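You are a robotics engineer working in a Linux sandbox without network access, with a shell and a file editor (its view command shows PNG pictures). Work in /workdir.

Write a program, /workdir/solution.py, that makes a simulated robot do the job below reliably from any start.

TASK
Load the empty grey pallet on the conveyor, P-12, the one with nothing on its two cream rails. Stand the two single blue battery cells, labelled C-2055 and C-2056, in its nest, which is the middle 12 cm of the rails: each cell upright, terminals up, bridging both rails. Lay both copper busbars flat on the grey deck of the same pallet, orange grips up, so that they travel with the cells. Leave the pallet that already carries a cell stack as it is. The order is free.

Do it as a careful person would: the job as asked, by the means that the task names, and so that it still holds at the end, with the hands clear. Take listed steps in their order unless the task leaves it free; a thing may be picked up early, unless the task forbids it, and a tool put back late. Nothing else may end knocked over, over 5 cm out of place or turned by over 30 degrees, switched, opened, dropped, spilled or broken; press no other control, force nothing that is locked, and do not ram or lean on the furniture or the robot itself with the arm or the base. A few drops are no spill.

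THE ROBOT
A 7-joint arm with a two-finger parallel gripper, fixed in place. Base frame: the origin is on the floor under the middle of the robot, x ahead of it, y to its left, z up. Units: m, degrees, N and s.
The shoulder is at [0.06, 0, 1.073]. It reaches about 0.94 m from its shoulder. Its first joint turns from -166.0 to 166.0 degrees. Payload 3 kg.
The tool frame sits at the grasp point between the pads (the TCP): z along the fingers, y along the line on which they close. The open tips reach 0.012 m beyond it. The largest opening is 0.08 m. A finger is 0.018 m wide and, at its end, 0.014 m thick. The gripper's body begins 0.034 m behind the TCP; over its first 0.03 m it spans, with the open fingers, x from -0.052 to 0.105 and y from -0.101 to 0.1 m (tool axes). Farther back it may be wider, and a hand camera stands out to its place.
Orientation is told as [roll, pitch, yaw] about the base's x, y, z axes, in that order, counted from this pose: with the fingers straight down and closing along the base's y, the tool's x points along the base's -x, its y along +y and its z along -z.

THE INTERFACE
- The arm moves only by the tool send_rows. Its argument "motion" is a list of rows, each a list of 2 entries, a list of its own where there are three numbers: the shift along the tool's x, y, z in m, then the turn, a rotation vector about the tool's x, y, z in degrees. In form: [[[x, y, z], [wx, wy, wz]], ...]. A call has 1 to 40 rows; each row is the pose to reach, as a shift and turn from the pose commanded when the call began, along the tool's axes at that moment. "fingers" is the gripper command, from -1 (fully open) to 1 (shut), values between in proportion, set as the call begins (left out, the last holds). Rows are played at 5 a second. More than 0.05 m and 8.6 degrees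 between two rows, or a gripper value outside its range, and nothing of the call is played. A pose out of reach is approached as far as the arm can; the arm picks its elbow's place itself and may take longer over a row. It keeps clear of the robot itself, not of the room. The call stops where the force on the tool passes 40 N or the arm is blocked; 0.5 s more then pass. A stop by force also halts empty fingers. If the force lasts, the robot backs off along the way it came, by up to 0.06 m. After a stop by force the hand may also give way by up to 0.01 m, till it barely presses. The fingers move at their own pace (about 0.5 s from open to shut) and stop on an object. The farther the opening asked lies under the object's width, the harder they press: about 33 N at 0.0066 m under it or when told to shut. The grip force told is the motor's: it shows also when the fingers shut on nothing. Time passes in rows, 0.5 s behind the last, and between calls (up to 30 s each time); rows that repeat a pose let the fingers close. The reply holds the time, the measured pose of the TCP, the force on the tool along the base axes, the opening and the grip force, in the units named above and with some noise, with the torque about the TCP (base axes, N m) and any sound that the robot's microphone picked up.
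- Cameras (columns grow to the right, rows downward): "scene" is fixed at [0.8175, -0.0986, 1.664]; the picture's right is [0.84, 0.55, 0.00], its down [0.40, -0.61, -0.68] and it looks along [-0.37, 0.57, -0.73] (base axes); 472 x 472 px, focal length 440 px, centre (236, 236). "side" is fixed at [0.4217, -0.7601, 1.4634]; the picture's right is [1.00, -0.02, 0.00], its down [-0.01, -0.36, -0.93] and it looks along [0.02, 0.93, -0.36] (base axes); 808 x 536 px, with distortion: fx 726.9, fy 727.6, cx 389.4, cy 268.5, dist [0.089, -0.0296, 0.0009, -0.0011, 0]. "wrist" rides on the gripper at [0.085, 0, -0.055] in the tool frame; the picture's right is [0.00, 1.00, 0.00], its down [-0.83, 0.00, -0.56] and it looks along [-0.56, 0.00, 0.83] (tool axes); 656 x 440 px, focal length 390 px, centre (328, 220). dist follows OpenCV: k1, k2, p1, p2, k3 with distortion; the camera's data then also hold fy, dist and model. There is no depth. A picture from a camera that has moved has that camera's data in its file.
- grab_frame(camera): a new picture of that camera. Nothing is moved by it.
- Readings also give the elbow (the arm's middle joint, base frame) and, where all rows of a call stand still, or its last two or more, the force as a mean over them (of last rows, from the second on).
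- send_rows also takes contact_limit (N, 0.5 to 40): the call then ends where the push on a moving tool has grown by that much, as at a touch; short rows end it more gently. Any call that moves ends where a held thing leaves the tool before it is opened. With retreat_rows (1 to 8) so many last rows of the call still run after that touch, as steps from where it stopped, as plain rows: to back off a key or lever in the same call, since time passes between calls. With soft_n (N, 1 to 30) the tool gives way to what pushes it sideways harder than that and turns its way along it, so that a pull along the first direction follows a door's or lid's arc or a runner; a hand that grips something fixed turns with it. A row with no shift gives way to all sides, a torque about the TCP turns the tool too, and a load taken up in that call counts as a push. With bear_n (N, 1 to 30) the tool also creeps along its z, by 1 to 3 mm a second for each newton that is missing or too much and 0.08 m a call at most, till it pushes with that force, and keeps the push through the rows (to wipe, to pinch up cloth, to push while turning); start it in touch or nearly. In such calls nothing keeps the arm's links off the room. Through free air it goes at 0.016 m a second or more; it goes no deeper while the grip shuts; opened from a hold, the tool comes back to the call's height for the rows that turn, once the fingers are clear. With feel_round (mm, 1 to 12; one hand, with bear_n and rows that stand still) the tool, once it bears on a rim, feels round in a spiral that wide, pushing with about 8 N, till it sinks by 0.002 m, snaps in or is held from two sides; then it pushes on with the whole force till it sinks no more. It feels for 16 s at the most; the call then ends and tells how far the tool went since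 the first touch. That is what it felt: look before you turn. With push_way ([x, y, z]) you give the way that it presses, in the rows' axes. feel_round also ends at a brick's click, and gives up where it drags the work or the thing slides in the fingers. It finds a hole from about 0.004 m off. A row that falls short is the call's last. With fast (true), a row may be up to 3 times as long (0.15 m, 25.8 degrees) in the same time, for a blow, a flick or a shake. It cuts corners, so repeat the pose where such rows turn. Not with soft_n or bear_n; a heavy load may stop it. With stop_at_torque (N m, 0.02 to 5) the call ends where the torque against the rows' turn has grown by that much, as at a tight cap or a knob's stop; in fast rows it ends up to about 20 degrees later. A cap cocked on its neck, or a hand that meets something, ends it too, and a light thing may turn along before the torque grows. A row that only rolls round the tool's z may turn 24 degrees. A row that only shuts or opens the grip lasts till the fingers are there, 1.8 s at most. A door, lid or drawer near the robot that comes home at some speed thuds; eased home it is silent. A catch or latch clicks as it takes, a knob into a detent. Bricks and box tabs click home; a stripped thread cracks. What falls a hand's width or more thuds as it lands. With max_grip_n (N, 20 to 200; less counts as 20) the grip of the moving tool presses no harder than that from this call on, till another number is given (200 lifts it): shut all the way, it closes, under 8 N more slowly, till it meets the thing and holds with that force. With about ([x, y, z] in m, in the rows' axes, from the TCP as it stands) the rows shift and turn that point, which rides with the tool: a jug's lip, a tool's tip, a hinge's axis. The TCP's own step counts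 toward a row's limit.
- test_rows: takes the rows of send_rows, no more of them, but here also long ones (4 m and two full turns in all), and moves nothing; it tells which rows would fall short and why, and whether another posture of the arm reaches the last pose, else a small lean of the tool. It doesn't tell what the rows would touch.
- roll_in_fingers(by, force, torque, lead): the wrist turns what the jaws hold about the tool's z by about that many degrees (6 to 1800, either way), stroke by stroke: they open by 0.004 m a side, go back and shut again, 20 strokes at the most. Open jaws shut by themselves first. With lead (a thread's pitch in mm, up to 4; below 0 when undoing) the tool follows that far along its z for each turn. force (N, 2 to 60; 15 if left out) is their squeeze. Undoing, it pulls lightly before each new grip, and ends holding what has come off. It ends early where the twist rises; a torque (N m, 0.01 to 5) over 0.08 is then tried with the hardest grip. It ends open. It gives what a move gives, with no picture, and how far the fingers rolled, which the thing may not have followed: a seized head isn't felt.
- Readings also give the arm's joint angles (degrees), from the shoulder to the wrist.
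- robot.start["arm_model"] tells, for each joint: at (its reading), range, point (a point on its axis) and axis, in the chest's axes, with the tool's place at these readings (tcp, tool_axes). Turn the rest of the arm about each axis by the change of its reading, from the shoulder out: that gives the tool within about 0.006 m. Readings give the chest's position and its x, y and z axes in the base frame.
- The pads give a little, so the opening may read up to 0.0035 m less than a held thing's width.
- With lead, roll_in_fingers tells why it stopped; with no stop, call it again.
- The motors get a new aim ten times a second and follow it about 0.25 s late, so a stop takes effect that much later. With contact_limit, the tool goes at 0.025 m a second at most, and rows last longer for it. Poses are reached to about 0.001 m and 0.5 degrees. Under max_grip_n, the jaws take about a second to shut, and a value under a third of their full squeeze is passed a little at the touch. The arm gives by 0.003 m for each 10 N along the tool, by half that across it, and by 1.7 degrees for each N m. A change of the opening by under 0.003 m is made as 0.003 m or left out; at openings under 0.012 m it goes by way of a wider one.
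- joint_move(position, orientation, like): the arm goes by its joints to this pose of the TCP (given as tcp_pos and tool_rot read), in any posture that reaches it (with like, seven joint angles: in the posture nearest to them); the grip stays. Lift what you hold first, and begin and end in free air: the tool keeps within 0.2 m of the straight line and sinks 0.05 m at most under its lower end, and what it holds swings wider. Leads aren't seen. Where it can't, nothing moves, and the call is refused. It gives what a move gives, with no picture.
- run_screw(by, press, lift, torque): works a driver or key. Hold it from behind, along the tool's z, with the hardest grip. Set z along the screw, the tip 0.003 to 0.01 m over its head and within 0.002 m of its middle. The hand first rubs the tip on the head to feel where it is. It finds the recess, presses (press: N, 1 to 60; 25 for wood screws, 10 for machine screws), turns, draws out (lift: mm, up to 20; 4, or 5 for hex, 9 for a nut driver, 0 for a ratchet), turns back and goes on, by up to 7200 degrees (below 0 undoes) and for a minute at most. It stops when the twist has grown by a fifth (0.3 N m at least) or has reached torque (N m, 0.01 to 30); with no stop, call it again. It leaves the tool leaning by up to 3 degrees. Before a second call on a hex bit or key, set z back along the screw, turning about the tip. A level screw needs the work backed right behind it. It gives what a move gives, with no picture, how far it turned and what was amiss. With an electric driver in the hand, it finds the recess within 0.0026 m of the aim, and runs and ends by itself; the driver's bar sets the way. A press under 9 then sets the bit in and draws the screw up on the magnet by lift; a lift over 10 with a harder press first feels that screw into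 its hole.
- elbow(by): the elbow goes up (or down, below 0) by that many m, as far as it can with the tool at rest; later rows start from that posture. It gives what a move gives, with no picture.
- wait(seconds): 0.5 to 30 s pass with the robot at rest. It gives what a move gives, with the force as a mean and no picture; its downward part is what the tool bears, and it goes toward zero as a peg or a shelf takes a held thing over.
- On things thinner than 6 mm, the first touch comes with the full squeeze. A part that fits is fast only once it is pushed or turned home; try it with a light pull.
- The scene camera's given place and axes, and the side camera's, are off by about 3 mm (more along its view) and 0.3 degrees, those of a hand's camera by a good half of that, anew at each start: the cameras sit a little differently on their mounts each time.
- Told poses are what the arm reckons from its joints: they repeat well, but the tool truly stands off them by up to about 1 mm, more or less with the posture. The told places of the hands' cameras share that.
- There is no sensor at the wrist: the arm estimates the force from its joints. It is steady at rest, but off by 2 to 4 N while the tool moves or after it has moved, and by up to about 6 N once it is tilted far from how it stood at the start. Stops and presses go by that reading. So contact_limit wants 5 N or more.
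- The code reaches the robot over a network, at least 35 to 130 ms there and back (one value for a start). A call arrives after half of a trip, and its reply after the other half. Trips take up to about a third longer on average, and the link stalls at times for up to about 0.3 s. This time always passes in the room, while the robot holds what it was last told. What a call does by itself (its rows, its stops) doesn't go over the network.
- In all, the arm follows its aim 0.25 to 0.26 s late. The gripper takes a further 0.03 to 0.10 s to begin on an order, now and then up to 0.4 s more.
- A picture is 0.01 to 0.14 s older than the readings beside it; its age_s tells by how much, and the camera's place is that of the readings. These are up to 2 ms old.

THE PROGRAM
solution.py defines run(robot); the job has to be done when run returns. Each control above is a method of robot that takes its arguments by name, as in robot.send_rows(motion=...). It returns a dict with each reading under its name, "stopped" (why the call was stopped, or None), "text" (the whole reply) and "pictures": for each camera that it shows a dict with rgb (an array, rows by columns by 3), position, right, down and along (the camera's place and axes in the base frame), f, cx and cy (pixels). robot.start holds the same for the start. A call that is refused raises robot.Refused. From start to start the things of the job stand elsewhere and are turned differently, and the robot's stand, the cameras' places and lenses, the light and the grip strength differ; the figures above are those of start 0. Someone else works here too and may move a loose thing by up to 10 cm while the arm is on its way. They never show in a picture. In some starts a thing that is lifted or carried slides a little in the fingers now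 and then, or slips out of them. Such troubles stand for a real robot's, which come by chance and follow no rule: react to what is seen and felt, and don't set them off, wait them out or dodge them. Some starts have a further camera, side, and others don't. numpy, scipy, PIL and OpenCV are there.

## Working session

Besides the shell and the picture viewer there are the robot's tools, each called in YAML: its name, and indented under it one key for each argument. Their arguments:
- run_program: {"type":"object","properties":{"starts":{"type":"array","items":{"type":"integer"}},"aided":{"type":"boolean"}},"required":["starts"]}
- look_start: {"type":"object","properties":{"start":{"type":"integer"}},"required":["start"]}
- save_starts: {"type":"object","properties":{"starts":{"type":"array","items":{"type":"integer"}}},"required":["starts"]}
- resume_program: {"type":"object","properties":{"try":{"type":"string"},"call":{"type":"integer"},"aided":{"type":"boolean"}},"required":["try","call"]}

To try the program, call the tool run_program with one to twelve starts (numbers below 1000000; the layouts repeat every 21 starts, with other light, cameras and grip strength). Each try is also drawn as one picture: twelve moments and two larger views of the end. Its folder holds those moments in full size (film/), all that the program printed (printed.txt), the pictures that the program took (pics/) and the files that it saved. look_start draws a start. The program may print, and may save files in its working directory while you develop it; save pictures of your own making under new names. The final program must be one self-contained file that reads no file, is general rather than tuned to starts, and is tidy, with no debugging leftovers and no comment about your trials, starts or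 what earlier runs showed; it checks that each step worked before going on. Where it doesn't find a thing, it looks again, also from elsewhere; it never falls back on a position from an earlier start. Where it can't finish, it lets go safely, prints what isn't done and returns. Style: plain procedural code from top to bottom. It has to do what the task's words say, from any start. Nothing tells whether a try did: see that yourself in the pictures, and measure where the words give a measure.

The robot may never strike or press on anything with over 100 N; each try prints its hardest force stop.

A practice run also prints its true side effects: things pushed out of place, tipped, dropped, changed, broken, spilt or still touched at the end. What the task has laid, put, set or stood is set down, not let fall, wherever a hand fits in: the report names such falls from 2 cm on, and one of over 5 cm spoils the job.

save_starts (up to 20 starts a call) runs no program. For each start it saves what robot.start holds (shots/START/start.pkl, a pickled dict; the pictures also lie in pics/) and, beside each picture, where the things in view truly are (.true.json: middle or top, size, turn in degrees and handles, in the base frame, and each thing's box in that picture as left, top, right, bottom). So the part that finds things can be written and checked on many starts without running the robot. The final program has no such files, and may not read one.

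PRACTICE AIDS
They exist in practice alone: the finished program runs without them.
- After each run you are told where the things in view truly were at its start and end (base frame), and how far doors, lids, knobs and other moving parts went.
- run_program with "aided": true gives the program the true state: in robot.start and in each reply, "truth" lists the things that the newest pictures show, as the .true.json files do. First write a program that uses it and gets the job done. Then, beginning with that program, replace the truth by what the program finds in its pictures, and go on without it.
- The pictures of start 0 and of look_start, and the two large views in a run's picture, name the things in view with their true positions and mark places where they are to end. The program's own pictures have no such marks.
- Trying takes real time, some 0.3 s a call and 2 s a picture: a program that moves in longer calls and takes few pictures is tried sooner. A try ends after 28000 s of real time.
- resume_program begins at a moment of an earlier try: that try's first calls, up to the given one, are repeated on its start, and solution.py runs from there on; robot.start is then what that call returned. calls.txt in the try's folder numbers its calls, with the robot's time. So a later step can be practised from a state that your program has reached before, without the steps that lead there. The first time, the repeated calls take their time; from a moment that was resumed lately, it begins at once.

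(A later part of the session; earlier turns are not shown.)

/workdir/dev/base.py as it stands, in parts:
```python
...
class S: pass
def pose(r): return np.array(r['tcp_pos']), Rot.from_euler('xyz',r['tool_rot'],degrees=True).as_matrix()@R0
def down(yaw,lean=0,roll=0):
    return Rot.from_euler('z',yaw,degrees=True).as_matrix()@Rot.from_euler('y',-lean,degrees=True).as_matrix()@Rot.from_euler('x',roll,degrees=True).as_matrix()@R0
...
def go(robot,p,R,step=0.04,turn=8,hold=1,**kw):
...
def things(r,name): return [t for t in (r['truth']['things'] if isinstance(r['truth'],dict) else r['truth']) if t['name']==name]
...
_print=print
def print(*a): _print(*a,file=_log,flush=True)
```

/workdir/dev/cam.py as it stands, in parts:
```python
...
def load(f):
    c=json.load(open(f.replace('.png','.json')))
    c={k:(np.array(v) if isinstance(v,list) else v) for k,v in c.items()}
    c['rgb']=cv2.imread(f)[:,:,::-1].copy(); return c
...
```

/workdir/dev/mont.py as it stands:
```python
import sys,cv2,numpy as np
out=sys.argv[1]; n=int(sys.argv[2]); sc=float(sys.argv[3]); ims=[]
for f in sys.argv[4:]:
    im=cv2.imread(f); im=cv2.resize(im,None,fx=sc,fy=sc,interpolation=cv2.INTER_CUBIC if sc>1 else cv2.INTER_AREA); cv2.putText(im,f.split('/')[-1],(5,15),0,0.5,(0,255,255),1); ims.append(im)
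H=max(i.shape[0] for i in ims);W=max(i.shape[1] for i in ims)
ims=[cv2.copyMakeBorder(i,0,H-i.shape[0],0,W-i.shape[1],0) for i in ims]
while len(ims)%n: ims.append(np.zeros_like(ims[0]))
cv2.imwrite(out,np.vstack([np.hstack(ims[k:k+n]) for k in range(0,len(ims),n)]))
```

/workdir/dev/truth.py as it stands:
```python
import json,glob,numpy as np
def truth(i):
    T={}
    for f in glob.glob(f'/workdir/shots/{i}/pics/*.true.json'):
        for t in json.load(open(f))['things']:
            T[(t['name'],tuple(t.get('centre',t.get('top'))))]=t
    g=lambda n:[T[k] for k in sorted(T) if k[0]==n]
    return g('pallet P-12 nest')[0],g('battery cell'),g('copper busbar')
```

```bash
cd /workdir; grep -n "##\|SLIP\|=====" runs/007_start0/log.txt | sed -n 20,60p | cut -c1-220; awk '$2>95 && $2<115' runs/007_start0/calls.txt; grep -n "##\|SLIP\|=====" runs/008_start23/log.txt | tail -22 | cut -c1-220; tail -32 runs/008_start23/calls.txt
```

```text
73:  ## mid [(array([ 3.8, -1. , 32.4]), -135.0, 1, [0.988, 1.086])] [-0.5, -0.5, -6.9] [-0.11, -0.04, -0.03] 0.0265 33.5
76:  ## over [(array([ 3.2, -0.6, 32.9]), -135.0, 1, [0.988, 1.086])] [0.7, -0.5, -6.7] [0.03, 0.2, -0.07] 0.0265 33.5
79:  ## low [(array([ 4.2, -0.8, 32.8]), -135.0, 1, [0.963, 1.061])] [0.9, -0.7, -7.0] [-0.12, 0.18, -0.21] 0.0265 33.4
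95:  ## touch [(array([ 4.1, -0.9, 32.8]), -135.0, 1, [0.951, 1.047])] [0.9, 0.0, -6.8] [-0.3, 0.22, 0.01] 0.0265 33.3
98:  ## open [(array([ 4.2, -0.9, 33.7]), -135.0, 0, [0.951, 1.046])] [0.8, -1.1, 1.5] [-0.07, 0.02, 0.02] 0.0384 0.2
101:  ## up [] [0.2, -0.7, 0.8] [0.11, 0.03, -0.07] 0.0384 0.0
104:  ## look [] [0.6, -0.5, -0.6] [-0.06, 0.13, -0.08] 0.0384 0.0
107:===== copper busbar {'name': 'copper busbar', 'centre': [0.688, 0.194, 0.859], 'size': [0.09, 0.025, 0.014], 'yaw': -149.0, 'tilt': 2, 'foot_top_z': [0.851, 0.868]} 0.5692877726872192 0.5965474756677367
110:  ## pre [(array([-0.2, -1.5, 68. ]), -149.0, 2, [0.851, 0.868])] [-0.3, 0.0, -0.3] [-0.14, -0.05, -0.03] 0.0601 0.1
113:  ## at [(array([ 0. , -2.2,  8.1]), -149.0, 0, [0.853, 0.867])] [0.5, -0.1, 3.6] [-0.19, 0.01, 0.02] 0.0598 0.0
116:  ## shut [(array([-0.3,  0.2,  8.3]), -149.0, 0, [0.853, 0.867])] [0.1, 0.4, 3.8] [-0.16, -0.02, -0.05] 0.0433 32.6
119:  ## lift1 [(array([ 0.2, -0. ,  9.2]), -149.0, 0, [0.871, 0.886])] [-0.6, -0.5, -1.4] [-0.19, 0.04, -0.2] 0.0433 33.1
122:  ## lift2 [(array([-0.5, -0.8,  9.4]), -149.0, 0, [0.982, 0.997])] [0.1, 0.3, -0.1] [-0.25, 0.01, -0.07] 0.0433 33.1
139:  ## mid [] [1.0, 0.3, -0.5] [-0.05, -0.02, -0.08] 0.0 26.1
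143:===== copper busbar {'name': 'copper busbar', 'centre': [0.589, 0.341, 0.858], 'size': [0.09, 0.025, 0.014], 'yaw': -91.0, 'tilt': 180, 'foot_top_z': [0.851, 0.865]} 0.5413843148107563 0.5965474756677367
146:  ## pre [(array([-0.6, -0.6, 68.9]), -91.0, 180, [0.851, 0.865])] [-0.1, -0.4, 1.0] [-0.28, 0.07, 0.04] 0.0601 0.1
161:  ## at [(array([ 0.3, -0.5, 18.8]), -91.0, 180, [0.851, 0.865])] [-2.5, -1.9, 20.8] [-0.18, 0.15, 0.06] 0.0601 0.4
178:  ## shut [(array([-0.6,  3.7, 19.3]), -91.0, 180, [0.851, 0.865])] [0.3, -1.1, 0.7] [-0.14, 0.13, -0.26] 0.0428 0.5
181:  ## lift1 [(array([-1.8,  5.5, 29.5]), -91.0, 180, [0.851, 0.865])] [0.9, -0.2, 0.3] [-0.12, 0.17, -0.1] 0.0428 0.0
184:  ## lift2 [] [0.6, -1.7, -0.4] [-0.04, 0.09, -0.05] 0.0428 0.1
187:  ## mid [] [-1.3, 1.1, -0.1] [-0.2, -0.03, -0.1] 0.0428 0.0
190:  ## over [] [0.6, -0.4, 0.2] [-0.16, 0.15, 0.01] 0.0428 0.1
193:  ## low [] [-0.4, 0.3, 0.2] [-0.18, -0.01, 0.07] 0.0428 0.0
210:  ## touch [] [0.9, 0.1, 1.5] [-0.04, 0.04, 0.04] 0.0428 0.0
213:  ## open [] [0.6, -0.1, 1.1] [-0.05, 0.01, 0.01] 0.0598 0.1
216:  ## up [] [0.9, -0.9, 0.2] [-0.07, 0.16, 0.11] 0.0598 0.0
219:  ## look [] [0.6, 0.6, 0.1] [-0.31, 0.16, 0.03] 0.0598 0.0
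222:===== copper busbar {'name': 'copper busbar', 'centre': [0.592, 0.345, 0.858], 'size': [0.09, 0.025, 0.014], 'yaw': -91.0, 'tilt': 180, 'foot_top_z': [0.851, 0.865]} 0.5460753997656551 0.6286456345580802
225:  ## pre [(array([ 0.2, -0.1, 69.7]), -91.0, 180, [0.851, 0.865])] [0.1, 1.0, 0.5] [-0.36, 0.17, -0.04] 0.0598 0.1
241:  ## at [(array([ 1.3, -0.7, 19.3]), -91.0, 180, [0.851, 0.865])] [-2.9, -2.4, 18.0] [-0.24, 0.09, -0.02] 0.0598 0.0
258:  ## shut [(array([ 1.2, -0.5, 19.3]), -90.0, 180, [0.851, 0.865])] [-0.6, -0.7, 3.2] [-0.21, -0.08, 0.0] 0.013 0.1
261:  ## lift1 [] [0.1, -0.6, -1.1] [-0.06, 0.0, -0.14] 0.013 0.1
264:  ## lift2 [] [0.0, 1.1, 1.1] [-0.05, -0.01, 0.02] 0.013 0.1
267:  ## mid [] [0.6, -1.0, 1.0] [-0.18, 0.2, -0.1] 0.013 0.2
270:  ## over [] [1.1, -0.8, 0.1] [-0.11, 0.19, -0.03] 0.013 0.0
273:  ## low [] [-0.3, -0.7, -0.8] [-0.08, 0.06, 0.02] 0.013 0.1
290:  ## touch [] [1.3, -0.2, 0.7] [-0.08, 0.21, -0.06] 0.013 0.1
293:  ## open [] [1.2, -0.6, 0.0] [-0.11, 0.16, -0.06] 0.0603 0.0
296:  ## up [] [0.5, -0.2, 0.6] [-0.12, 0.2, -0.07] 0.0603 0.0
299:  ## look [] [1.4, -0.2, 0.1] [-0.07, 0.19, -0.1] 0.0603 0.0
88 95.9 s send_rows
89 96.9 s wait
90 97.0 s grab_frame
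91 98.3 s send_rows
92 99.4 s wait
93 99.4 s grab_frame
94 101.4 s send_rows
95 102.4 s wait
96 102.5 s grab_frame
97 104.2 s send_rows
98 105.2 s wait
99 105.3 s grab_frame
100 106.4 s send_rows
101 108.8 s send_rows
102 109.7 s elbow
103 109.7 s grab_frame
104 111.8 s send_rows
105 112.9 s wait
106 112.9 s grab_frame
18:  ## over [ 2.6  0.3 22.1] [0.272, 0.727, 1.027] 45.0 1 [-0.3, -0.2, -8.2] 0.0264  21.2
34:  ## touch [ 2.3  0.5 21.5] [0.273, 0.728, 0.999] 45.0 0 [-0.2, -0.9, -4.0] 0.0264 stopped in row 11: the force on the tool changed b 25.3
36:  ## open [ 1.7  0.3 22.5] [0.273, 0.728, 0.998] 45.0 0 [0.0, -0.4, -0.2] 0.0366  26.7
39:===== battery cell [0.695, 0.35, 0.9] 66.0 0.62487597107666 0.640165298603474
41:  ## pre [ 7.2 -0.3 79.1] [0.695, 0.35, 0.9] 66.0 1 [-0.7, -0.4, 1.0] 0.0363  34.4
44:  ## shut [ 2.5  0.3 19.6] [0.695, 0.35, 0.9] 66.0 1 [-0.4, 1.0, 1.6] 0.0264  38.1
46:  ## lift1 [ 3.3  1.1 19.7] [0.694, 0.35, 0.919] 66.0 1 [-1.5, 0.9, -7.8] 0.0264  39.5
48:  ## lift2 [ 2.6  1.1 19.4] [0.695, 0.351, 1.028] 66.0 1 [-0.5, 0.1, -7.8] 0.0264  41.5
50:  ## mid [ 2.9  0.9 20.1] [0.594, 0.407, 1.028] 46.0 1 [-0.9, 0.7, -8.2] 0.0264  43.1
52:  ## mid2 [ 3.4  0.7 20.1] [0.409, 0.589, 1.028] 46.0 1 [-1.0, 0.0, -8.2] 0.0264  45.7
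54:  ## over [ 3.8  0.3 19.7] [0.319, 0.678, 1.029] 46.0 1 [0.1, 0.5, -8.1] 0.0264  47.5
70:  ## touch [ 3.5  0.7 19.2] [0.32, 0.679, 0.999] 46.0 0 [-1.1, 0.6, -6.9] 0.0264 stopped in row 12: the force on the tool changed b 51.6
72:  ## open [ 3.7  0.7 20.3] [0.32, 0.679, 0.998] 46.0 0 [-0.5, 0.5, 0.5] 0.0366  53.0
87:===== copper busbar [0.721, 0.138, 0.86] 152.0 0.5872622347301917 0.5800681593199333
89:  ## pre [ 0.4  0.5 69.5] [0.721, 0.138, 0.86] 152.0 0 [-1.0, 0.8, 0.1] 0.0601  60.5
92:  ## shut [ 0.6  0.9 10.5] [0.721, 0.138, 0.86] 152.0 0 [-0.4, 1.1, 1.0] 0.0432  64.3
94:  ## lift1 [ 1.3  0.3 10.2] [0.721, 0.137, 0.88] 152.0 0 [-1.0, -0.2, -0.5] 0.0432  65.7
109:  ## lift2 [-33.3  -2.5  95.2] [0.741, 0.167, 0.863] 156.0 90 [0.0, -0.3, -0.1] 0.0 stopped in row 4: the held thing left the tool; th 66.9
110:SLIP OUT lift2 copper busbar {'name': 'copper busbar', 'centre': [0.741, 0.167, 0.863], 'size': [0.09, 0.025, 0.014], 'yaw': 156.0, 'tilt': 90, 'foot_top_z': [0.851, 0.876]}
113:  ## after [-33.4  -2.8 155.2] [0.741, 0.167, 0.863] 156.0 90 [-0.4, 0.6, 1.1] 0.0601  69.6
115:===== copper busbar [0.822, 0.254, 0.859] -110.0 0.7152228949634043 0.5800681593199333
117:===== copper busbar [0.822, 0.254, 0.859] -110.0 0.7152228949634043 0.6089635266800734
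34 41.5 s send_rows
35 41.6 s grab_frame
36 43.1 s send_rows
37 43.1 s grab_frame
38 45.7 s send_rows
39 45.8 s grab_frame
40 47.5 s send_rows
41 47.5 s grab_frame
42 48.7 s send_rows
43 51.6 s send_rows
44 51.6 s grab_frame
45 53.0 s send_rows
46 53.0 s grab_frame
47 54.6 s send_rows
48 58.4 s send_rows
49 58.4 s grab_frame
50 60.5 s send_rows
51 60.6 s grab_frame
52 62.7 s send_rows
53 64.3 s send_rows
54 64.3 s grab_frame
55 65.7 s send_rows
56 65.7 s grab_frame
57 66.9 s send_rows
58 66.9 s grab_frame
59 68.5 s send_rows
60 69.6 s send_rows
61 69.7 s grab_frame
62 71.6 s send_rows
63 71.7 s grab_frame
64 72.6 s send_rows
65 72.7 s grab_frame
```

```bash
cd /workdir; cat > dev/e10.py <<'EOF'
ez=np.array([0,0,1.])
def fing(w): return float(np.clip(1-w/0.04,-1,1))
def tr(robot,tag,r):
    q=robot.grab_frame(camera='wrist')
    L=sorted(things(q,'copper busbar'),key=lambda t:np.linalg.norm(np.array(t['centre'])-S.p)); t=L[0]
    _print('##',tag,t['centre'],t['yaw'],t['tilt'],t['foot_top_z'],r['contact_force'],r['tcp_pos'],r['opening'],(r['stopped'] or '')[:30])
    return t
def run(robot):
    r=robot.wait(seconds=0.5); S.p,S.R=pose(r)
    c=np.array([0.589,0.341,0.851]); yaw=-1; u=np.array([np.cos(np.radians(yaw)),np.sin(np.radians(yaw)),0])
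    R=down(yaw,15); corner=np.array([-0.009,0,0.012])
    p=c-0.0135*u+0.0061*ez-R@corner
    go(robot,p+0.1*ez,down(yaw),fingers=fing(0.054))
    r=go(robot,p+0.03*ez,R); tr(robot,'pre',r)
    go(robot,p-0.002*u,R,step=0.01)
    r=go(robot,p+0.007*u,R,step=0.003); tr(robot,'push',r)
    r=go(robot,S.p,R,fingers=1,hold=5,max_grip_n=22); tr(robot,'shut',r)
    piv=S.p+R@corner+0.0215*u; piv[2]=0.851
    h=R.T@(piv-S.p)
    for lean in [0,-15,-30,-48]:
        Q=down(yaw,lean)
        r=go(robot,piv+0.002*ez-Q@h,Q,step=0.01,turn=5); tr(robot,lean,r)
    r=go(robot,S.p,S.R,fingers=fing(0.06),hold=3); tr(robot,'open',r)
    r=go(robot,S.p+0.05*ez,S.R); tr(robot,'up',r)
EOF
cat dev/base.py dev/e10.py > solution.py
```

```text
(no output)
```

resume_program:
  try: "007_start0"
  call: 103
  aided: true

```text
start 0: the program ran to its end; ended at 128 s after 21 calls; force stops 0; side effects: none; picture: runs/018_start0/film.png
truly, at the start (base frame, m): copper busbar middle [0.688, 0.194, 0.859], turned -149.0 degrees; workpiece pallet middle [0.268, 0.732, 0.916], turned 45.0 degrees; copper busbar middle [0.784, 0.323, 0.86], turned -85.0 degrees; battery cell middle [0.58, 0.366, 0.9], turned -126.0 degrees; pallet P-12 nest top [0.262, 0.738, 0.951], turned 45.0 degrees; battery cell middle [0.661, 0.35, 0.9], turned -137.0 degrees
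truly, at the end (base frame, m): copper busbar middle [0.61, 0.34, 0.863], turned -91.0 degrees; workpiece pallet middle [0.268, 0.732, 0.916], turned 45.0 degrees; copper busbar middle [0.784, 0.323, 0.86], turned -85.0 degrees; battery cell middle [0.239, 0.762, 0.998], turned -135.0 degrees; pallet P-12 nest top [0.262, 0.738, 0.951], turned 45.0 degrees; battery cell middle [0.289, 0.714, 0.998], turned -135.0 degrees; cell stack middle [0.854, 0.512, 0.985], turned 45.0 degrees; workpiece pallet middle [0.86, 0.506, 0.902], turned 45.0 degrees
## pre [0.589, 0.341, 0.858] -91.0 180 [0.851, 0.865] [0.8, -0.1, 0.6] [0.5638, 0.341, 0.8964] 0.054 
## push [0.592, 0.34, 0.858] -91.0 180 [0.851, 0.865] [-0.4, 0.7, -0.2] [0.5707, 0.3403, 0.8658] 0.054 
## shut [0.593, 0.339, 0.858] -91.0 180 [0.851, 0.865] [-0.3, 0.7, -0.8] [0.5707, 0.3403, 0.866] 0.0435 
## 0 [0.595, 0.339, 0.863] -91.0 165 [0.853, 0.873] [0.2, -0.7, -0.4] [0.5756, 0.3402, 0.8761] 0.0435 
## -15 [0.598, 0.339, 0.865] -91.0 150 [0.853, 0.878] [0.3, -0.3, -1.3] [0.5827, 0.3399, 0.8829] 0.0435 
## -30 [0.601, 0.339, 0.866] -91.0 135 [0.853, 0.88] [0.7, 0.7, -2.4] [0.591, 0.3397, 0.8875] 0.0435 
## -48 [0.606, 0.34, 0.866] -91.0 117 [0.851, 0.88] [-0.3, -0.4, -1.7] [0.6026, 0.3404, 0.889] 0.0435 
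## open [0.61, 0.34, 0.863] -91.0 90 [0.851, 0.876] [-0.4, -0.4, -1.2] [0.6027, 0.3405, 0.889] 0.0605 
## up [0.61, 0.34, 0.863] -91.0 90 [0.851, 0.876] [0.8, -0.7, -0.4] [0.6023, 0.3398, 0.9394] 0.0605
```

```bash
cd /workdir; tail -2 runs/018_start0/calls.txt; sed -e 's/c=np.array(\[0.589,0.341,0.851\])/c=np.array([0.61,0.34,0.851])/' -e 's/p=c-0.0135\*u/p=c+0.001*u/' -e 's/+0.0215\*u/+0.003*u/' dev/e10.py > dev/e11.py; cat dev/base.py dev/e11.py > solution.py
```

```text
123 127.9 s send_rows
124 128.0 s grab_frame
```

resume_program:
  try: "018_start0"
  call: 124
  aided: true

```text
start 0: the program ran to its end; ended at 146 s after 21 calls; force stops 0; side effects: none; picture: runs/019_start0/film.png
truly, at the start (base frame, m): copper busbar middle [0.688, 0.194, 0.859], turned -149.0 degrees; workpiece pallet middle [0.268, 0.732, 0.916], turned 45.0 degrees; copper busbar middle [0.784, 0.323, 0.86], turned -85.0 degrees; battery cell middle [0.58, 0.366, 0.9], turned -126.0 degrees; pallet P-12 nest top [0.262, 0.738, 0.951], turned 45.0 degrees; battery cell middle [0.661, 0.35, 0.9], turned -137.0 degrees
truly, at the end (base frame, m): copper busbar middle [0.63, 0.338, 0.858], turned -91.0 degrees; workpiece pallet middle [0.268, 0.732, 0.916], turned 45.0 degrees; copper busbar middle [0.784, 0.323, 0.86], turned -85.0 degrees; battery cell middle [0.239, 0.762, 0.998], turned -135.0 degrees; battery cell middle [0.289, 0.714, 0.998], turned -135.0 degrees; workpiece pallet middle [0.86, 0.506, 0.902], turned 45.0 degrees; cell stack middle [0.854, 0.512, 0.985], turned 45.0 degrees
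## pre [0.61, 0.34, 0.863] -91.0 90 [0.851, 0.876] [0.6, -0.5, 0.8] [0.5997, 0.3398, 0.8973] 0.0546 
## push [0.615, 0.34, 0.863] -91.0 90 [0.851, 0.876] [0.5, -0.2, -0.9] [0.6063, 0.3396, 0.8661] 0.0546 
## shut [0.615, 0.339, 0.864] -91.0 90 [0.851, 0.876] [0.5, -0.2, -0.8] [0.6062, 0.3397, 0.8662] 0.0439 
## 0 [0.618, 0.339, 0.867] -91.0 75 [0.853, 0.881] [0.0, 0.6, -0.6] [0.6109, 0.3398, 0.872] 0.0439 
## -15 [0.622, 0.339, 0.868] -91.0 60 [0.853, 0.882] [0.4, 0.1, -0.8] [0.6164, 0.3398, 0.874] 0.0439 
## -30 [0.625, 0.339, 0.867] -91.0 45 [0.853, 0.881] [-0.8, 0.3, -1.7] [0.6209, 0.3392, 0.875] 0.0439 
## -48 [0.628, 0.339, 0.864] -91.0 30 [0.852, 0.877] [0.7, -0.3, -1.8] [0.6263, 0.3391, 0.873] 0.0439 
## open [0.63, 0.338, 0.858] -91.0 0 [0.851, 0.865] [0.6, -0.3, -1.3] [0.6263, 0.3392, 0.8731] 0.0598 
## up [0.63, 0.338, 0.858] -91.0 0 [0.851, 0.865] [0.5, -1.1, -0.5] [0.6238, 0.3387, 0.9236] 0.0598
```

```bash
cd /workdir; L=""; for d in runs/008_start{18,23,25,27,30,32,33,36,40} ; do f=$(ls $d/pics/*wrist.png | sed -n 2p); cp $f /tmp/$(basename $d).png; L="$L /tmp/$(basename $d).png"; done; python3 dev/mont.py /tmp/m.png 3 0.8 $L; grep -h "SLID\|MOVED" runs/00[78]*/log.txt | cut -c1-330; python3 - <<'EOF'
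import pickle,numpy as np,sys
sys.path.insert(0,'dev')
from truth import truth
for i in range(21):
    s=pickle.load(open(f'shots/{i}/start.pkl','rb')); n,c,b=truth(i)
    print(i,s['tcp_pos'],s['tool_rot'],np.round(s['joint angles']).astype(int).tolist(),n['top'][:2],n['yaw'],list(s['pictures']))
EOF
```

```text
SLID lift1 battery cell [ 1.6  1.  23.8] 1
SLID lift1 battery cell [ 3.6  0.7 17. ] 1
MOVED {'name': 'copper busbar', 'centre': [0.663, -0.403, 0.858], 'size': [0.09, 0.025, 0.014], 'yaw': 99.0, 'tilt': 0, 'foot_top_z': [0.851, 0.865]} {'name': 'copper busbar', 'centre': [0.682, -0.356, 0.858], 'size': [0.09, 0.025, 0.014], 'yaw': 99.0, 'tilt': 0, 'foot_top_z': [0.851, 0.865]}
0 [0.0648, 0.5065, 1.1592] [0.0, 0.0, 0.0] [63, -11, 25, 117, 5, 73, 86] [0.262, 0.738] 45.0 ['scene', 'wrist', 'side']
1 [0.4335, 0.1321, 1.2327] [0.0, 0.0, 0.0] [14, -29, 4, 124, 2, 85, 18] [0.757, 0.237] 0.0 ['scene', 'wrist', 'side']
2 [0.5322, 0.0608, 1.1826] [0.0, 0.0, 0.0] [6, -16, 2, 119, 0, 76, 7] [0.297, 0.703] 45.0 ['scene', 'wrist', 'side']
3 [0.0305, 0.4804, 1.2401] [0.1, 0.0, 0.0] [42, -20, 43, 109, 14, 86, 82] [0.297, 0.774] 45.0 ['scene', 'wrist', 'side']
4 [0.5375, 0.0835, 1.1617] [0.0, 0.0, 0.1] [9, -14, 1, 120, 0, 73, 10] [0.757, 0.337] 0.0 ['scene', 'wrist', 'side']
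5 [0.5315, -0.0572, 1.2085] [0.0, 0.0, 0.0] [-4, -16, -2, 115, -1, 80, -6] [0.332, 0.668] 45.0 ['scene', 'wrist', 'side']
6 [0.501, -0.1787, 1.2449] [0.0, 0.0, 0.0] [-20, -15, -2, 109, 0, 86, -22] [0.757, 0.287] 0.0 ['scene', 'wrist', 'side']
7 [0.532, 0.1681, 1.254] [0.0, 0.0, 0.0] [18, -10, 2, 103, 0, 87, 19] [0.332, 0.738] 45.0 ['scene', 'wrist', 'side']
8 [0.3994, 0.0629, 1.167] [0.0, 0.0, 0.0] [6, -39, 4, 141, 2, 78, 8] [0.297, 0.703] 45.0 ['scene', 'wrist', 'side']
9 [0.3882, -0.1469, 1.1806] [0.0, 0.0, 0.0] [-20, -36, -3, 137, -2, 80, -22] [0.332, 0.526] 45.0 ['scene', 'wrist', 'side']
10 [0.1099, 0.4913, 1.1749] [0.0, 0.0, -0.1] [71, -12, 12, 117, 3, 75, 82] [0.297, 0.703] 45.0 ['scene', 'wrist', 'side']
11 [0.3753, 0.297, 1.2197] [0.2, -0.1, 0.0] [41, -23, 2, 121, 1, 82, 43] [0.297, 0.703] 45.0 ['scene', 'wrist', 'side']
12 [0.4909, 0.2371, 1.1566] [0.1, -0.1, 0.0] [28, -12, 1, 120, 0, 72, 29] [0.332, 0.526] 45.0 ['scene', 'wrist', 'side']
13 [0.5381, -0.0485, 1.1827] [0.0, 0.0, 0.0] [-4, -15, -1, 118, 0, 76, -6] [0.757, 0.237] 0.0 ['scene', 'wrist', 'side']
14 [0.3517, 0.36, 1.1662] [0.0, 0.0, -0.1] [50, -18, 1, 123, 0, 74, 51] [0.332, 0.738] 45.0 ['scene', 'wrist', 'side']
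15 [0.4116, 0.1086, 1.2007] [0.0, 0.0, 0.0] [12, -35, 4, 133, 2, 82, 15] [0.332, 0.597] 45.0 ['scene', 'wrist', 'side']
16 [0.3613, 0.2385, 1.2348] [-0.1, 0.0, 0.0] [33, -31, 4, 125, 2, 86, 36] [0.707, 0.287] 0.0 ['scene', 'wrist', 'side']
17 [0.351, 0.2447, 1.1823] [-0.1, -0.2, 0.0] [36, -33, 4, 134, 2, 79, 38] [0.332, 0.738] 45.0 ['scene', 'wrist', 'side']
18 [0.2284, 0.5106, 1.2064] [-0.2, 0.1, -0.1] [72, -4, 0, 104, 0, 81, 72] [0.332, 0.597] 45.0 ['scene', 'wrist', 'side']
19 [0.42, 0.1322, 1.1631] [0.0, 0.0, 0.0] [17, -32, 2, 136, 1, 76, 19] [0.707, 0.287] 0.0 ['scene', 'wrist', 'side']
20 [0.3916, -0.1162, 1.1645] [-0.1, 0.3, 0.0] [-15, -38, -3, 140, -2, 78, -17] [0.757, 0.287] 0.0 ['scene', 'wrist', 'side']
```

View /tmp/m.png

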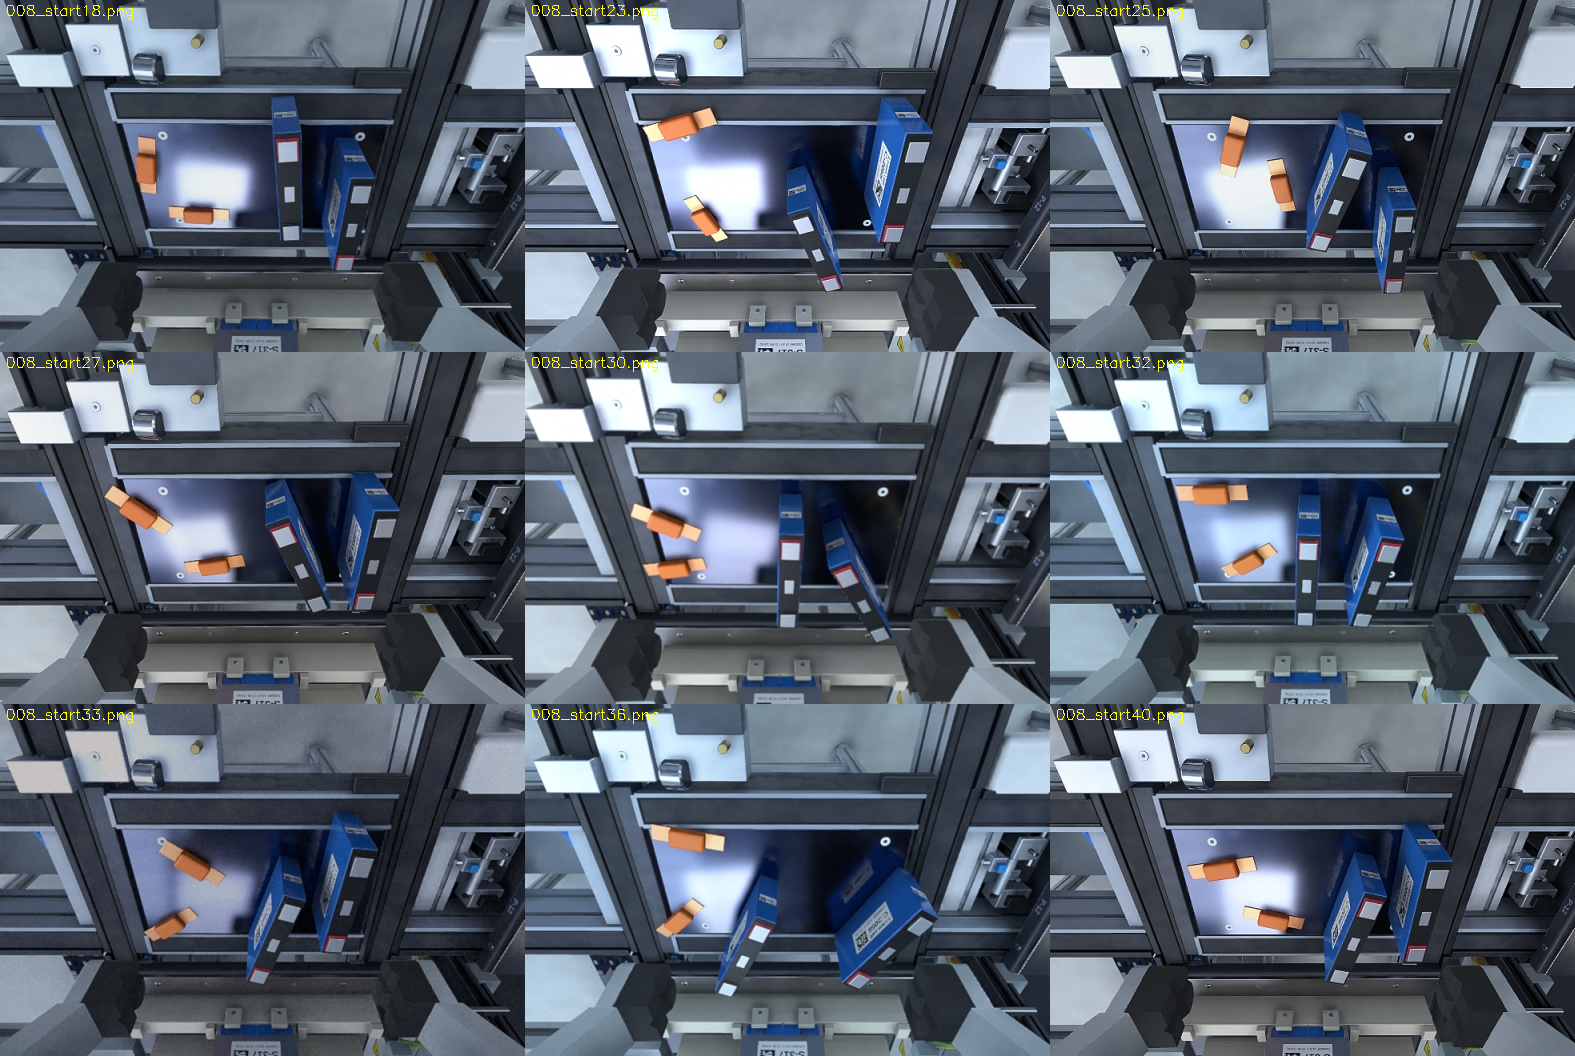

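```bash
cd /workdir; mkdir -p src; cat > src/a_head.py <<'EOF'
"""Load the empty pallet with two battery cells and two copper busbars.

Poses are 4 x 4 matrices in the base frame. The hand's frame has its origin at
the TCP, x pointing away from the wrist camera, y along the closing line and z
up the wrist. The pallet's frame has its origin on the floor under the nest, x
across the rails away from the robot and y along them, away from the tray.
A thing is a dict of its "kind" and its "pose"; its frame lies in its middle,
with x along its length and z toward its terminals or its grip.
"""

from itertools import product

import cv2
import numpy as np
from numpy.linalg import inv, norm
from scipy.spatial.transform import Rotation


# ---------------------------------------------------------------- dimensions

def boxes(*rows):
    """Boxes in m, from rows of x0, x1, y0, y1, z0, z1 in mm."""
    return np.array(rows, float).reshape(-1, 3, 2) / 1000


def mirrored(*rows):
    """The boxes together with their mirror images in x and in y."""
    both = [[*sorted((sx * x0, sx * x1)), *sorted((sy * y0, sy * y1)), z0, z1]
            for x0, x1, y0, y1, z0, z1 in rows for sx in (1, -1) for sy in (1, -1)]
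    return boxes(*np.unique(both, axis=0))


TRAY_Z, DECK_Z, RAIL_Z = 0.851, 0.899, 0.951

SHAPES = {
    "cell": mirrored((-74, 74, -13.25, 13.25, -47.5, 43.5),     # can
                     (44, 66, -9, 9, 43.5, 47.5)),              # terminals
    "busbar": boxes((-45, 45, -10.5, 10.5, -7, -4),             # copper
                    (-22, 22, -12.5, 12.5, -7, 7)),             # grip
    "pallet": mirrored((47.5, 77.5, -190, 190, 899, 951),       # rails
                       (47.5, 77.5, 63, 77, 951, 961),          # ends of the nest
                       (77.5, 85.5, 22, 48, 933, 961),          # side tabs
                       (53, 77.5, 175, 190, 951, 963)),         # end blocks
}

# What stands around the empty pallet, in its frame.
STATION = boxes((-115, 115, -232, 210, 600, 899),               # its deck
                (-215, -115, -230, -190, 600, 900),             # its stopper
                (-160, 135, -950, -232, 600, 851),              # tray and conveyor
                (-400, -160, -950, -232, 600, 872),             # fittings beside the tray
                (135, 400, -815, -345, 600, 887),               # loaded pallet
                (173, 345, -772, -384, 600, 950),               # its rails
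                (178, 340, -660, -495, 600, 1040),              # its stack
                (150, 260, -350, -240, 600, 1800))              # cable post

HAND = boxes((-21, 21, -101, 101, 34, 45), (-31, 31, -101, 101, 45, 110),
             (30, 52, -15, 15, 45, 110), (-105, -65, -45, 45, 50, 100),
             (-55, 55, -55, 55, 110, 280))

# Where the things go, as x, y, z and yaw in the pallet's frame.
PLACES = {
    "cell": [(0, 0.034, RAIL_Z + 0.0475, 0), (0, -0.034, RAIL_Z + 0.0475, 0)],
    "busbar": [(x, y, DECK_Z + 0.007, 90) for y in (-0.155, 0.155) for x in (0.010, -0.023)],
}

SHOULDER = np.array([0.06, 0, 1.073])
TOOL_AXES = np.array([-1, 1, -1])       # signs that take the hand's axes to the tool's
HOVER = {"cell": 0.075, "busbar": 0.1}  # height of the last look over a grip


# ------------------------------------------------------------------ geometry

def pose(x=0.0, y=0.0, z=0.0, roll=0.0, pitch=0.0, yaw=0.0):
    """A pose, or a stack of them, from a place and angles in degrees."""
    values = np.stack(np.broadcast_arrays(x, y, z, roll, pitch, yaw), -1).astype(float)
    result = np.zeros(values.shape[:-1] + (4, 4))
    result[..., :3, :3] = Rotation.from_euler("xyz", values[..., 3:], degrees=True).as_matrix()
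    result[..., :3, 3] = values[..., :3]
    result[..., 3, 3] = 1
    return result


def transform(frame, points):
    return np.asarray(points, float) @ frame[:3, :3].T + frame[:3, 3]


def raised(frame, height):
    return pose(z=height) @ frame


def heading(vector):
    return np.degrees(np.arctan2(vector[1], vector[0]))


def levelled(frame):
    """The level frame at the same place and with the same yaw."""
    return pose(*frame[:3, 3], yaw=heading(frame[:3, 0]))


def distance(a, b):
    return norm(a[:3, 3] - b[:3, 3])


def wrist_turn(hand):
    """The hand's yaw against the arm's direction, within the wrist's range."""
    return (heading(hand[:3, 0]) - heading(hand[:3, 3] - SHOULDER) + 135) % 360 - 135


def between(start, goal, step=0.04):
    """Hand poses on the straight way to the goal, turning as the wrist allows."""
    ends = []
    for hand in (start, goal):
        roll, pitch, _ = Rotation.from_matrix(hand[:3, :3]).as_euler("xyz", degrees=True)
        ends.append(np.r_[hand[:3, 3], roll, pitch, heading(hand[:3, 3] - SHOULDER) + wrist_turn(hand)])
    change = ends[1] - ends[0]
    count = int(max(norm(change[:3]) / step, np.abs(change[3:]).sum() / 7.5)) + 1
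    return list(pose(*(ends[0] + np.outer(np.arange(1, count + 1) / count, change)).T))


def solid(thing):
    return thing["pose"], SHAPES[thing["kind"]]


def station(job):
    return [(job["pallet"], STATION), (job["pallet"], SHAPES["pallet"])]


def hand_shape(opening):
    y = opening * 500
    return np.vstack([HAND, mirrored((-9, 9, y, y + 14, -12, 0), (-9, 9, y, y + 20, 0, 12),
                                     (-10, 10, y, y + 26, 12, 34))])


def skin(shape, spacing=0.015):
    """Points over the undersides and the upright edges of the boxes."""
    points = []
    for box in shape:
        x, y, z = (np.linspace(low, high, int((high - low) / spacing) + 2) for low, high in box)
        points += [*product(x, y, z[:1]), *product(box[0], box[1], z[1:])]
    return np.array(points)


def gap(points, solids):
    """The least distance from the points to the solids; below zero inside one."""
    least = 1.0
    for frame, shape in solids:
        local = transform(inv(frame), points)[:, None]
        least = min(least, np.maximum(shape[..., 0] - local, local - shape[..., 1]).max(-1).min())
    return least


def reachable(hand):
    """Whether the arm gets its wrist, 0.207 m over the TCP, to this pose."""
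    arm = transform(hand, (0, 0, 0.207)) - SHOULDER
    along = arm @ hand[:3, 2]
    stretch = np.hypot(along, np.sqrt(arm @ arm - along ** 2) - 0.088)
    return 0.25 < stretch < 0.712 and -100 < wrist_turn(hand) < 190


EOF
cat > dev/plan_test0.py <<'EOF'
import sys; sys.path.insert(0,'dev')
exec(open('src/a_head.py').read())
from truth import truth
for i in range(21):
    n,C,B=truth(i); P=pose(*n['top'][:2],0,yaw=n['yaw']); job={'pallet':P}
    T=[{'kind':'cell','pose':pose(*c['centre'],yaw=c['yaw'])} for c in C]
    out=[]
    for k,t in enumerate(T):
        res=[]
        for lean in (0,5,10,15,20):
            best=None
            for flip in (0,180):
                h=t['pose']@pose(z=0.0215,yaw=flip)@pose(pitch=-lean)
                if abs(wrist_turn(h))>95: continue
                pts=transform(h,skin(hand_shape(0.036),0.008))
                best='%s%s%3d/%3d/%3d'%('R' if reachable(h) else '-','R' if reachable(raised(h,0.13)) else '-',gap(pts,station(job))*1000,gap(pts,[solid(T[1-k])])*1000,gap(pts,[solid(t)])*1000)
            res.append(best)
        loc=inv(P)@t['pose']
        print(i,k,(loc[:2,3]*1000).round(),int((heading(loc[:3,0])+90)%180-90),res)
    print('   slots',[[l for l in (0,5,10,15,20) if reachable(raised(P@pose(*g[:3])@pose(z=.0215,pitch=-l),0.045))][:1] for g in PLACES['cell']],[reachable(raised(P@pose(*g[:3]),.07)) for g in PLACES['busbar']])
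EOF
python3 dev/plan_test0.py
```

```text
0 0 [ -38. -488.] 9 ['RR 58/  7/  4', 'RR 57/  6/  4', 'RR 57/  3/  4', 'RR 56/  1/  4', 'RR 56/  0/  2']
0 1 [   8. -556.] -2 ['RR 58/  7/  4', 'RR 57/  7/  4', 'RR 57/  5/  4', 'RR 56/  0/  4', 'RR 56/ -3/  2']
   slots [[5], [0]] [np.True_, np.True_, np.False_, np.False_]
1 0 [  15. -524.] -7 ['RR 58/  8/  4', 'RR 57/  7/  4', 'RR 57/  7/  4', 'RR 56/  5/  4', 'RR 56/  2/  2']
1 1 [  19. -455.] 12 ['RR 58/  7/  4', 'RR 57/  9/  4', 'RR 57/  7/  4', 'RR 56/  3/  4', 'RR 56/ -1/  2']
   slots [[0], [0]] [np.True_, np.True_, np.False_, np.True_]
2 0 [ -62. -447.] 0 ['RR 58/  8/  4', 'RR 57/  9/  4', 'RR 57/ 11/  4', 'RR 56/ 14/  4', 'RR 56/ 15/  2']
2 1 [  32. -531.] 21 ['RR 58/  7/  4', 'RR 57/  6/  4', 'RR 57/  5/  4', 'RR 56/  3/  4', 'RR 56/  2/  2']
   slots [[0], [0]] [np.True_, np.True_, np.False_, np.False_]
3 0 [ -23. -448.] -15 ['RR 56/  4/  4', 'RR 55/  5/  4', 'RR 55/  5/  4', 'RR 54/  3/  4', 'RR 54/  0/  2']
3 1 [ -87. -531.] 17 ['RR 53/  9/  4', 'RR 53/ 11/  4', 'RR 53/ 13/  4', 'RR 52/ 14/  4', 'RR 52/ 15/  2']
   slots [[20], [10]] [np.True_, np.True_, np.False_, np.False_]
4 0 [ -44. -544.] -17 ['RR 58/  7/  4', 'RR 57/  6/  4', 'RR 57/  6/  4', 'RR 56/  5/  4', 'RR 56/  5/  2']
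4 1 [  36. -464.] 2 ['RR 58/  7/  4', 'RR 57/  6/  4', 'RR 57/  3/  4', 'RR 56/  1/  4', 'RR 56/ -1/  2']
   slots [[10], [0]] [np.True_, np.True_, np.False_, np.False_]
5 0 [ -23. -489.] -89 ['RR 56/ -8/  4', 'RR 55/ -8/  4', 'RR 55/ -8/  4', 'RR 54/ -8/  4', 'RR 54/ -8/  2']
5 1 [  27. -494.] -85 ['RR 42/ -7/  4', 'RR 43/ -7/  4', 'RR 43/ -7/  4', 'RR 43/ -7/  4', 'RR 44/ -7/  2']
   slots [[0], [0]] [np.True_, np.True_, np.False_, np.True_]
6 0 [ -34. -447.] 0 ['RR 58/  9/  4', 'RR 57/  8/  4', 'RR 57/  5/  4', 'RR 56/  3/  4', 'RR 56/  0/  2']
6 1 [ -26. -526.] 23 ['RR 56/  5/  4', 'RR 55/  4/  4', 'RR 55/  1/  4', 'RR 54/  0/  4', 'RR 54/  0/  2']
   slots [[0], [0]] [np.True_, np.True_, np.False_, np.False_]
7 0 [  13. -485.] -37 ['RR 56/  7/  4', 'RR 55/  6/  4', 'RR 55/  6/  4', 'RR 54/  5/  4', 'RR 54/  5/  2']
7 1 [  -7. -570.] 0 ['RR 56/  7/  4', 'RR 55/  6/  4', 'RR 55/  5/  4', 'RR 54/  3/  4', 'RR 54/  3/  2']
   slots [[10], [5]] [np.True_, np.True_, np.False_, np.False_]
8 0 [ -40. -433.] 8 ['RR 58/ -2/  4', 'RR 57/ -1/  4', 'RR 57/ -1/  4', 'RR 56/ -1/  4', 'RR 56/ -2/  2']
8 1 [ -87. -532.] 42 ['RR 44/ 11/  4', 'RR 45/ 13/  4', 'RR 45/ 15/  4', 'RR 46/ 16/  4', 'RR 46/ 19/  2']
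   slots [[0], [0]] [np.True_, np.True_, np.False_, np.False_]
9 0 [  27. -474.] 29 ['RR 58/  9/  4', 'RR 57/  8/  4', 'RR 57/  5/  4', 'RR 56/ -1/  4', 'RR 56/ -8/  2']
9 1 [  -5. -565.] -1 ['RR 56/  5/  4', 'RR 55/  4/  4', 'RR 55/  1/  4', 'RR 54/  0/  4', 'RR 54/  0/  2']
   slots [[0], [0]] [np.True_, np.True_, np.True_, np.True_]
10 0 [ -64. -474.] 74 ['RR 56/  8/  4', 'RR 56/  7/  4', 'RR 56/  7/  4', 'RR 55/  6/  4', 'RR 55/  6/  2']
10 1 [  35. -550.] -65 ['RR 33/ 18/  4', 'RR 34/ 15/  4', 'RR 36/  8/  4', 'RR 38/ -1/  4', 'RR 40/ -6/  2']
   slots [[0], [0]] [np.True_, np.True_, np.False_, np.False_]
11 0 [   1. -496.] -10 ['RR 56/  9/  4', 'RR 55/  7/  4', 'RR 55/  4/  4', 'RR 54/  2/  4', 'RR 54/  0/  2']
11 1 [  -2. -575.] -2 ['RR 56/ 11/  4', 'RR 55/ 10/  4', 'RR 55/  7/  4', 'RR 54/  5/  4', 'RR 54/  2/  2']
   slots [[0], [0]] [np.True_, np.True_, np.False_, np.False_]
12 0 [ -49. -477.] -6 ['RR 58/  0/  4', 'RR 57/  0/  4', 'RR 57/  0/  4', 'RR 56/  0/  4', 'RR 56/  0/  2']
12 1 [  11. -556.] -18 ['RR 58/  7/  4', 'RR 57/  6/  4', 'RR 57/  3/  4', 'RR 56/  0/  4', 'RR 56/ -9/  2']
   slots [[0], [0]] [np.True_, np.True_, np.True_, np.True_]
13 0 [ -20. -480.] 14 ['RR 56/ -1/  4', 'RR 55/ -1/  4', 'RR 55/ -2/  4', 'RR 54/ -2/  4', 'RR 54/ -2/  2']
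13 1 [  43. -537.] 0 ['-- 58/  9/  4', 'R- 57/  8/  4', 'RR 57/  5/  4', 'RR 56/ -1/  4', 'RR 56/ -8/  2']
   slots [[0], [0]] [np.True_, np.True_, np.False_, np.True_]
14 0 [ -30. -448.] 0 ['RR 58/ 33/  4', 'RR 57/ 37/  4', 'RR 57/ 42/  4', 'RR 56/ 46/  4', 'RR 56/ 51/  2']
14 1 [  57. -571.] 84 ['-- 13/ 23/  4', '-- 12/ 13/  4', '-- 11/  4/  4', '-- 10/ -1/  4', 'R- 10/-10/  2']
   slots [[10], [5]] [np.True_, np.True_, np.False_, np.False_]
15 0 [  25. -450.] -31 ['RR 46/ 37/  4', 'RR 50/ 37/  4', 'RR 53/ 38/  4', 'RR 56/ 38/  4', 'RR 56/ 39/  2']
15 1 [  39. -627.] -25 ['RR 58/ 29/  4', 'RR 57/ 29/  4', 'RR 57/ 29/  4', 'RR 56/ 29/  4', 'RR 56/ 29/  2']
   slots [[0], [0]] [np.True_, np.True_, np.True_, np.True_]
16 0 [  29. -591.] 5 ['RR 58/ 18/  4', 'RR 57/ 21/  4', 'RR 57/ 24/  4', 'RR 56/ 28/  4', 'RR 56/ 30/  2']
16 1 [  73. -482.] -70 ['RR  5/ 35/  4', 'RR  5/ 39/  4', 'RR  6/ 43/  4', 'RR  6/ 47/  4', 'RR  6/ 52/  2']
   slots [[0], [0]] [np.True_, np.True_, np.False_, np.True_]
17 0 [  45. -437.] 2 ['RR 51/ 26/  4', 'RR 57/ 26/  4', 'RR 57/ 25/  4', 'RR 56/ 26/  4', 'RR 56/ 25/  2']
17 1 [  47. -639.] 90 ['-- 25/ 82/  4', '-- 25/ 74/  4', '-- 25/ 66/  4', '-- 25/ 60/  4', 'R- 25/ 54/  2']
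   slots [[10], [5]] [np.True_, np.True_, np.False_, np.False_]
18 0 [  -7. -467.] 0 ['RR 56/  5/  4', 'RR 55/  5/  4', 'RR 55/  4/  4', 'RR 54/  3/  4', 'RR 54/  0/  2']
18 1 [ -61. -542.] 5 ['RR 58/  9/  4', 'RR 57/  9/  4', 'RR 57/  8/  4', 'RR 56/  8/  4', 'RR 56/  7/  2']
   slots [[0], [0]] [np.True_, np.True_, np.True_, np.True_]
19 0 [ -35. -447.] 0 ['RR 58/  4/  4', 'RR 57/  3/  4', 'RR 57/  3/  4', 'RR 56/  2/  4', 'RR 56/  1/  2']
19 1 [   6. -523.] -15 ['RR 58/  7/  4', 'RR 57/  6/  4', 'RR 57/  5/  4', 'RR 56/ -1/  4', 'RR 56/-10/  2']
   slots [[0], [0]] [np.True_, np.True_, np.False_, np.True_]
20 0 [ -96. -544.] -56 ['RR 37/ 10/  4', 'RR 36/ 13/  4', 'RR 36/ 15/  4', 'RR 35/ 16/  4', 'RR 35/ 18/  2']
20 1 [  54. -469.] 51 ['RR 20/ 39/  4', 'RR 23/ 34/  4', 'RR 26/ 30/  4', 'RR 28/ 25/  4', 'RR 31/ 19/  2']
   slots [[0], [0]] [np.True_, np.True_, np.False_, np.False_]
```

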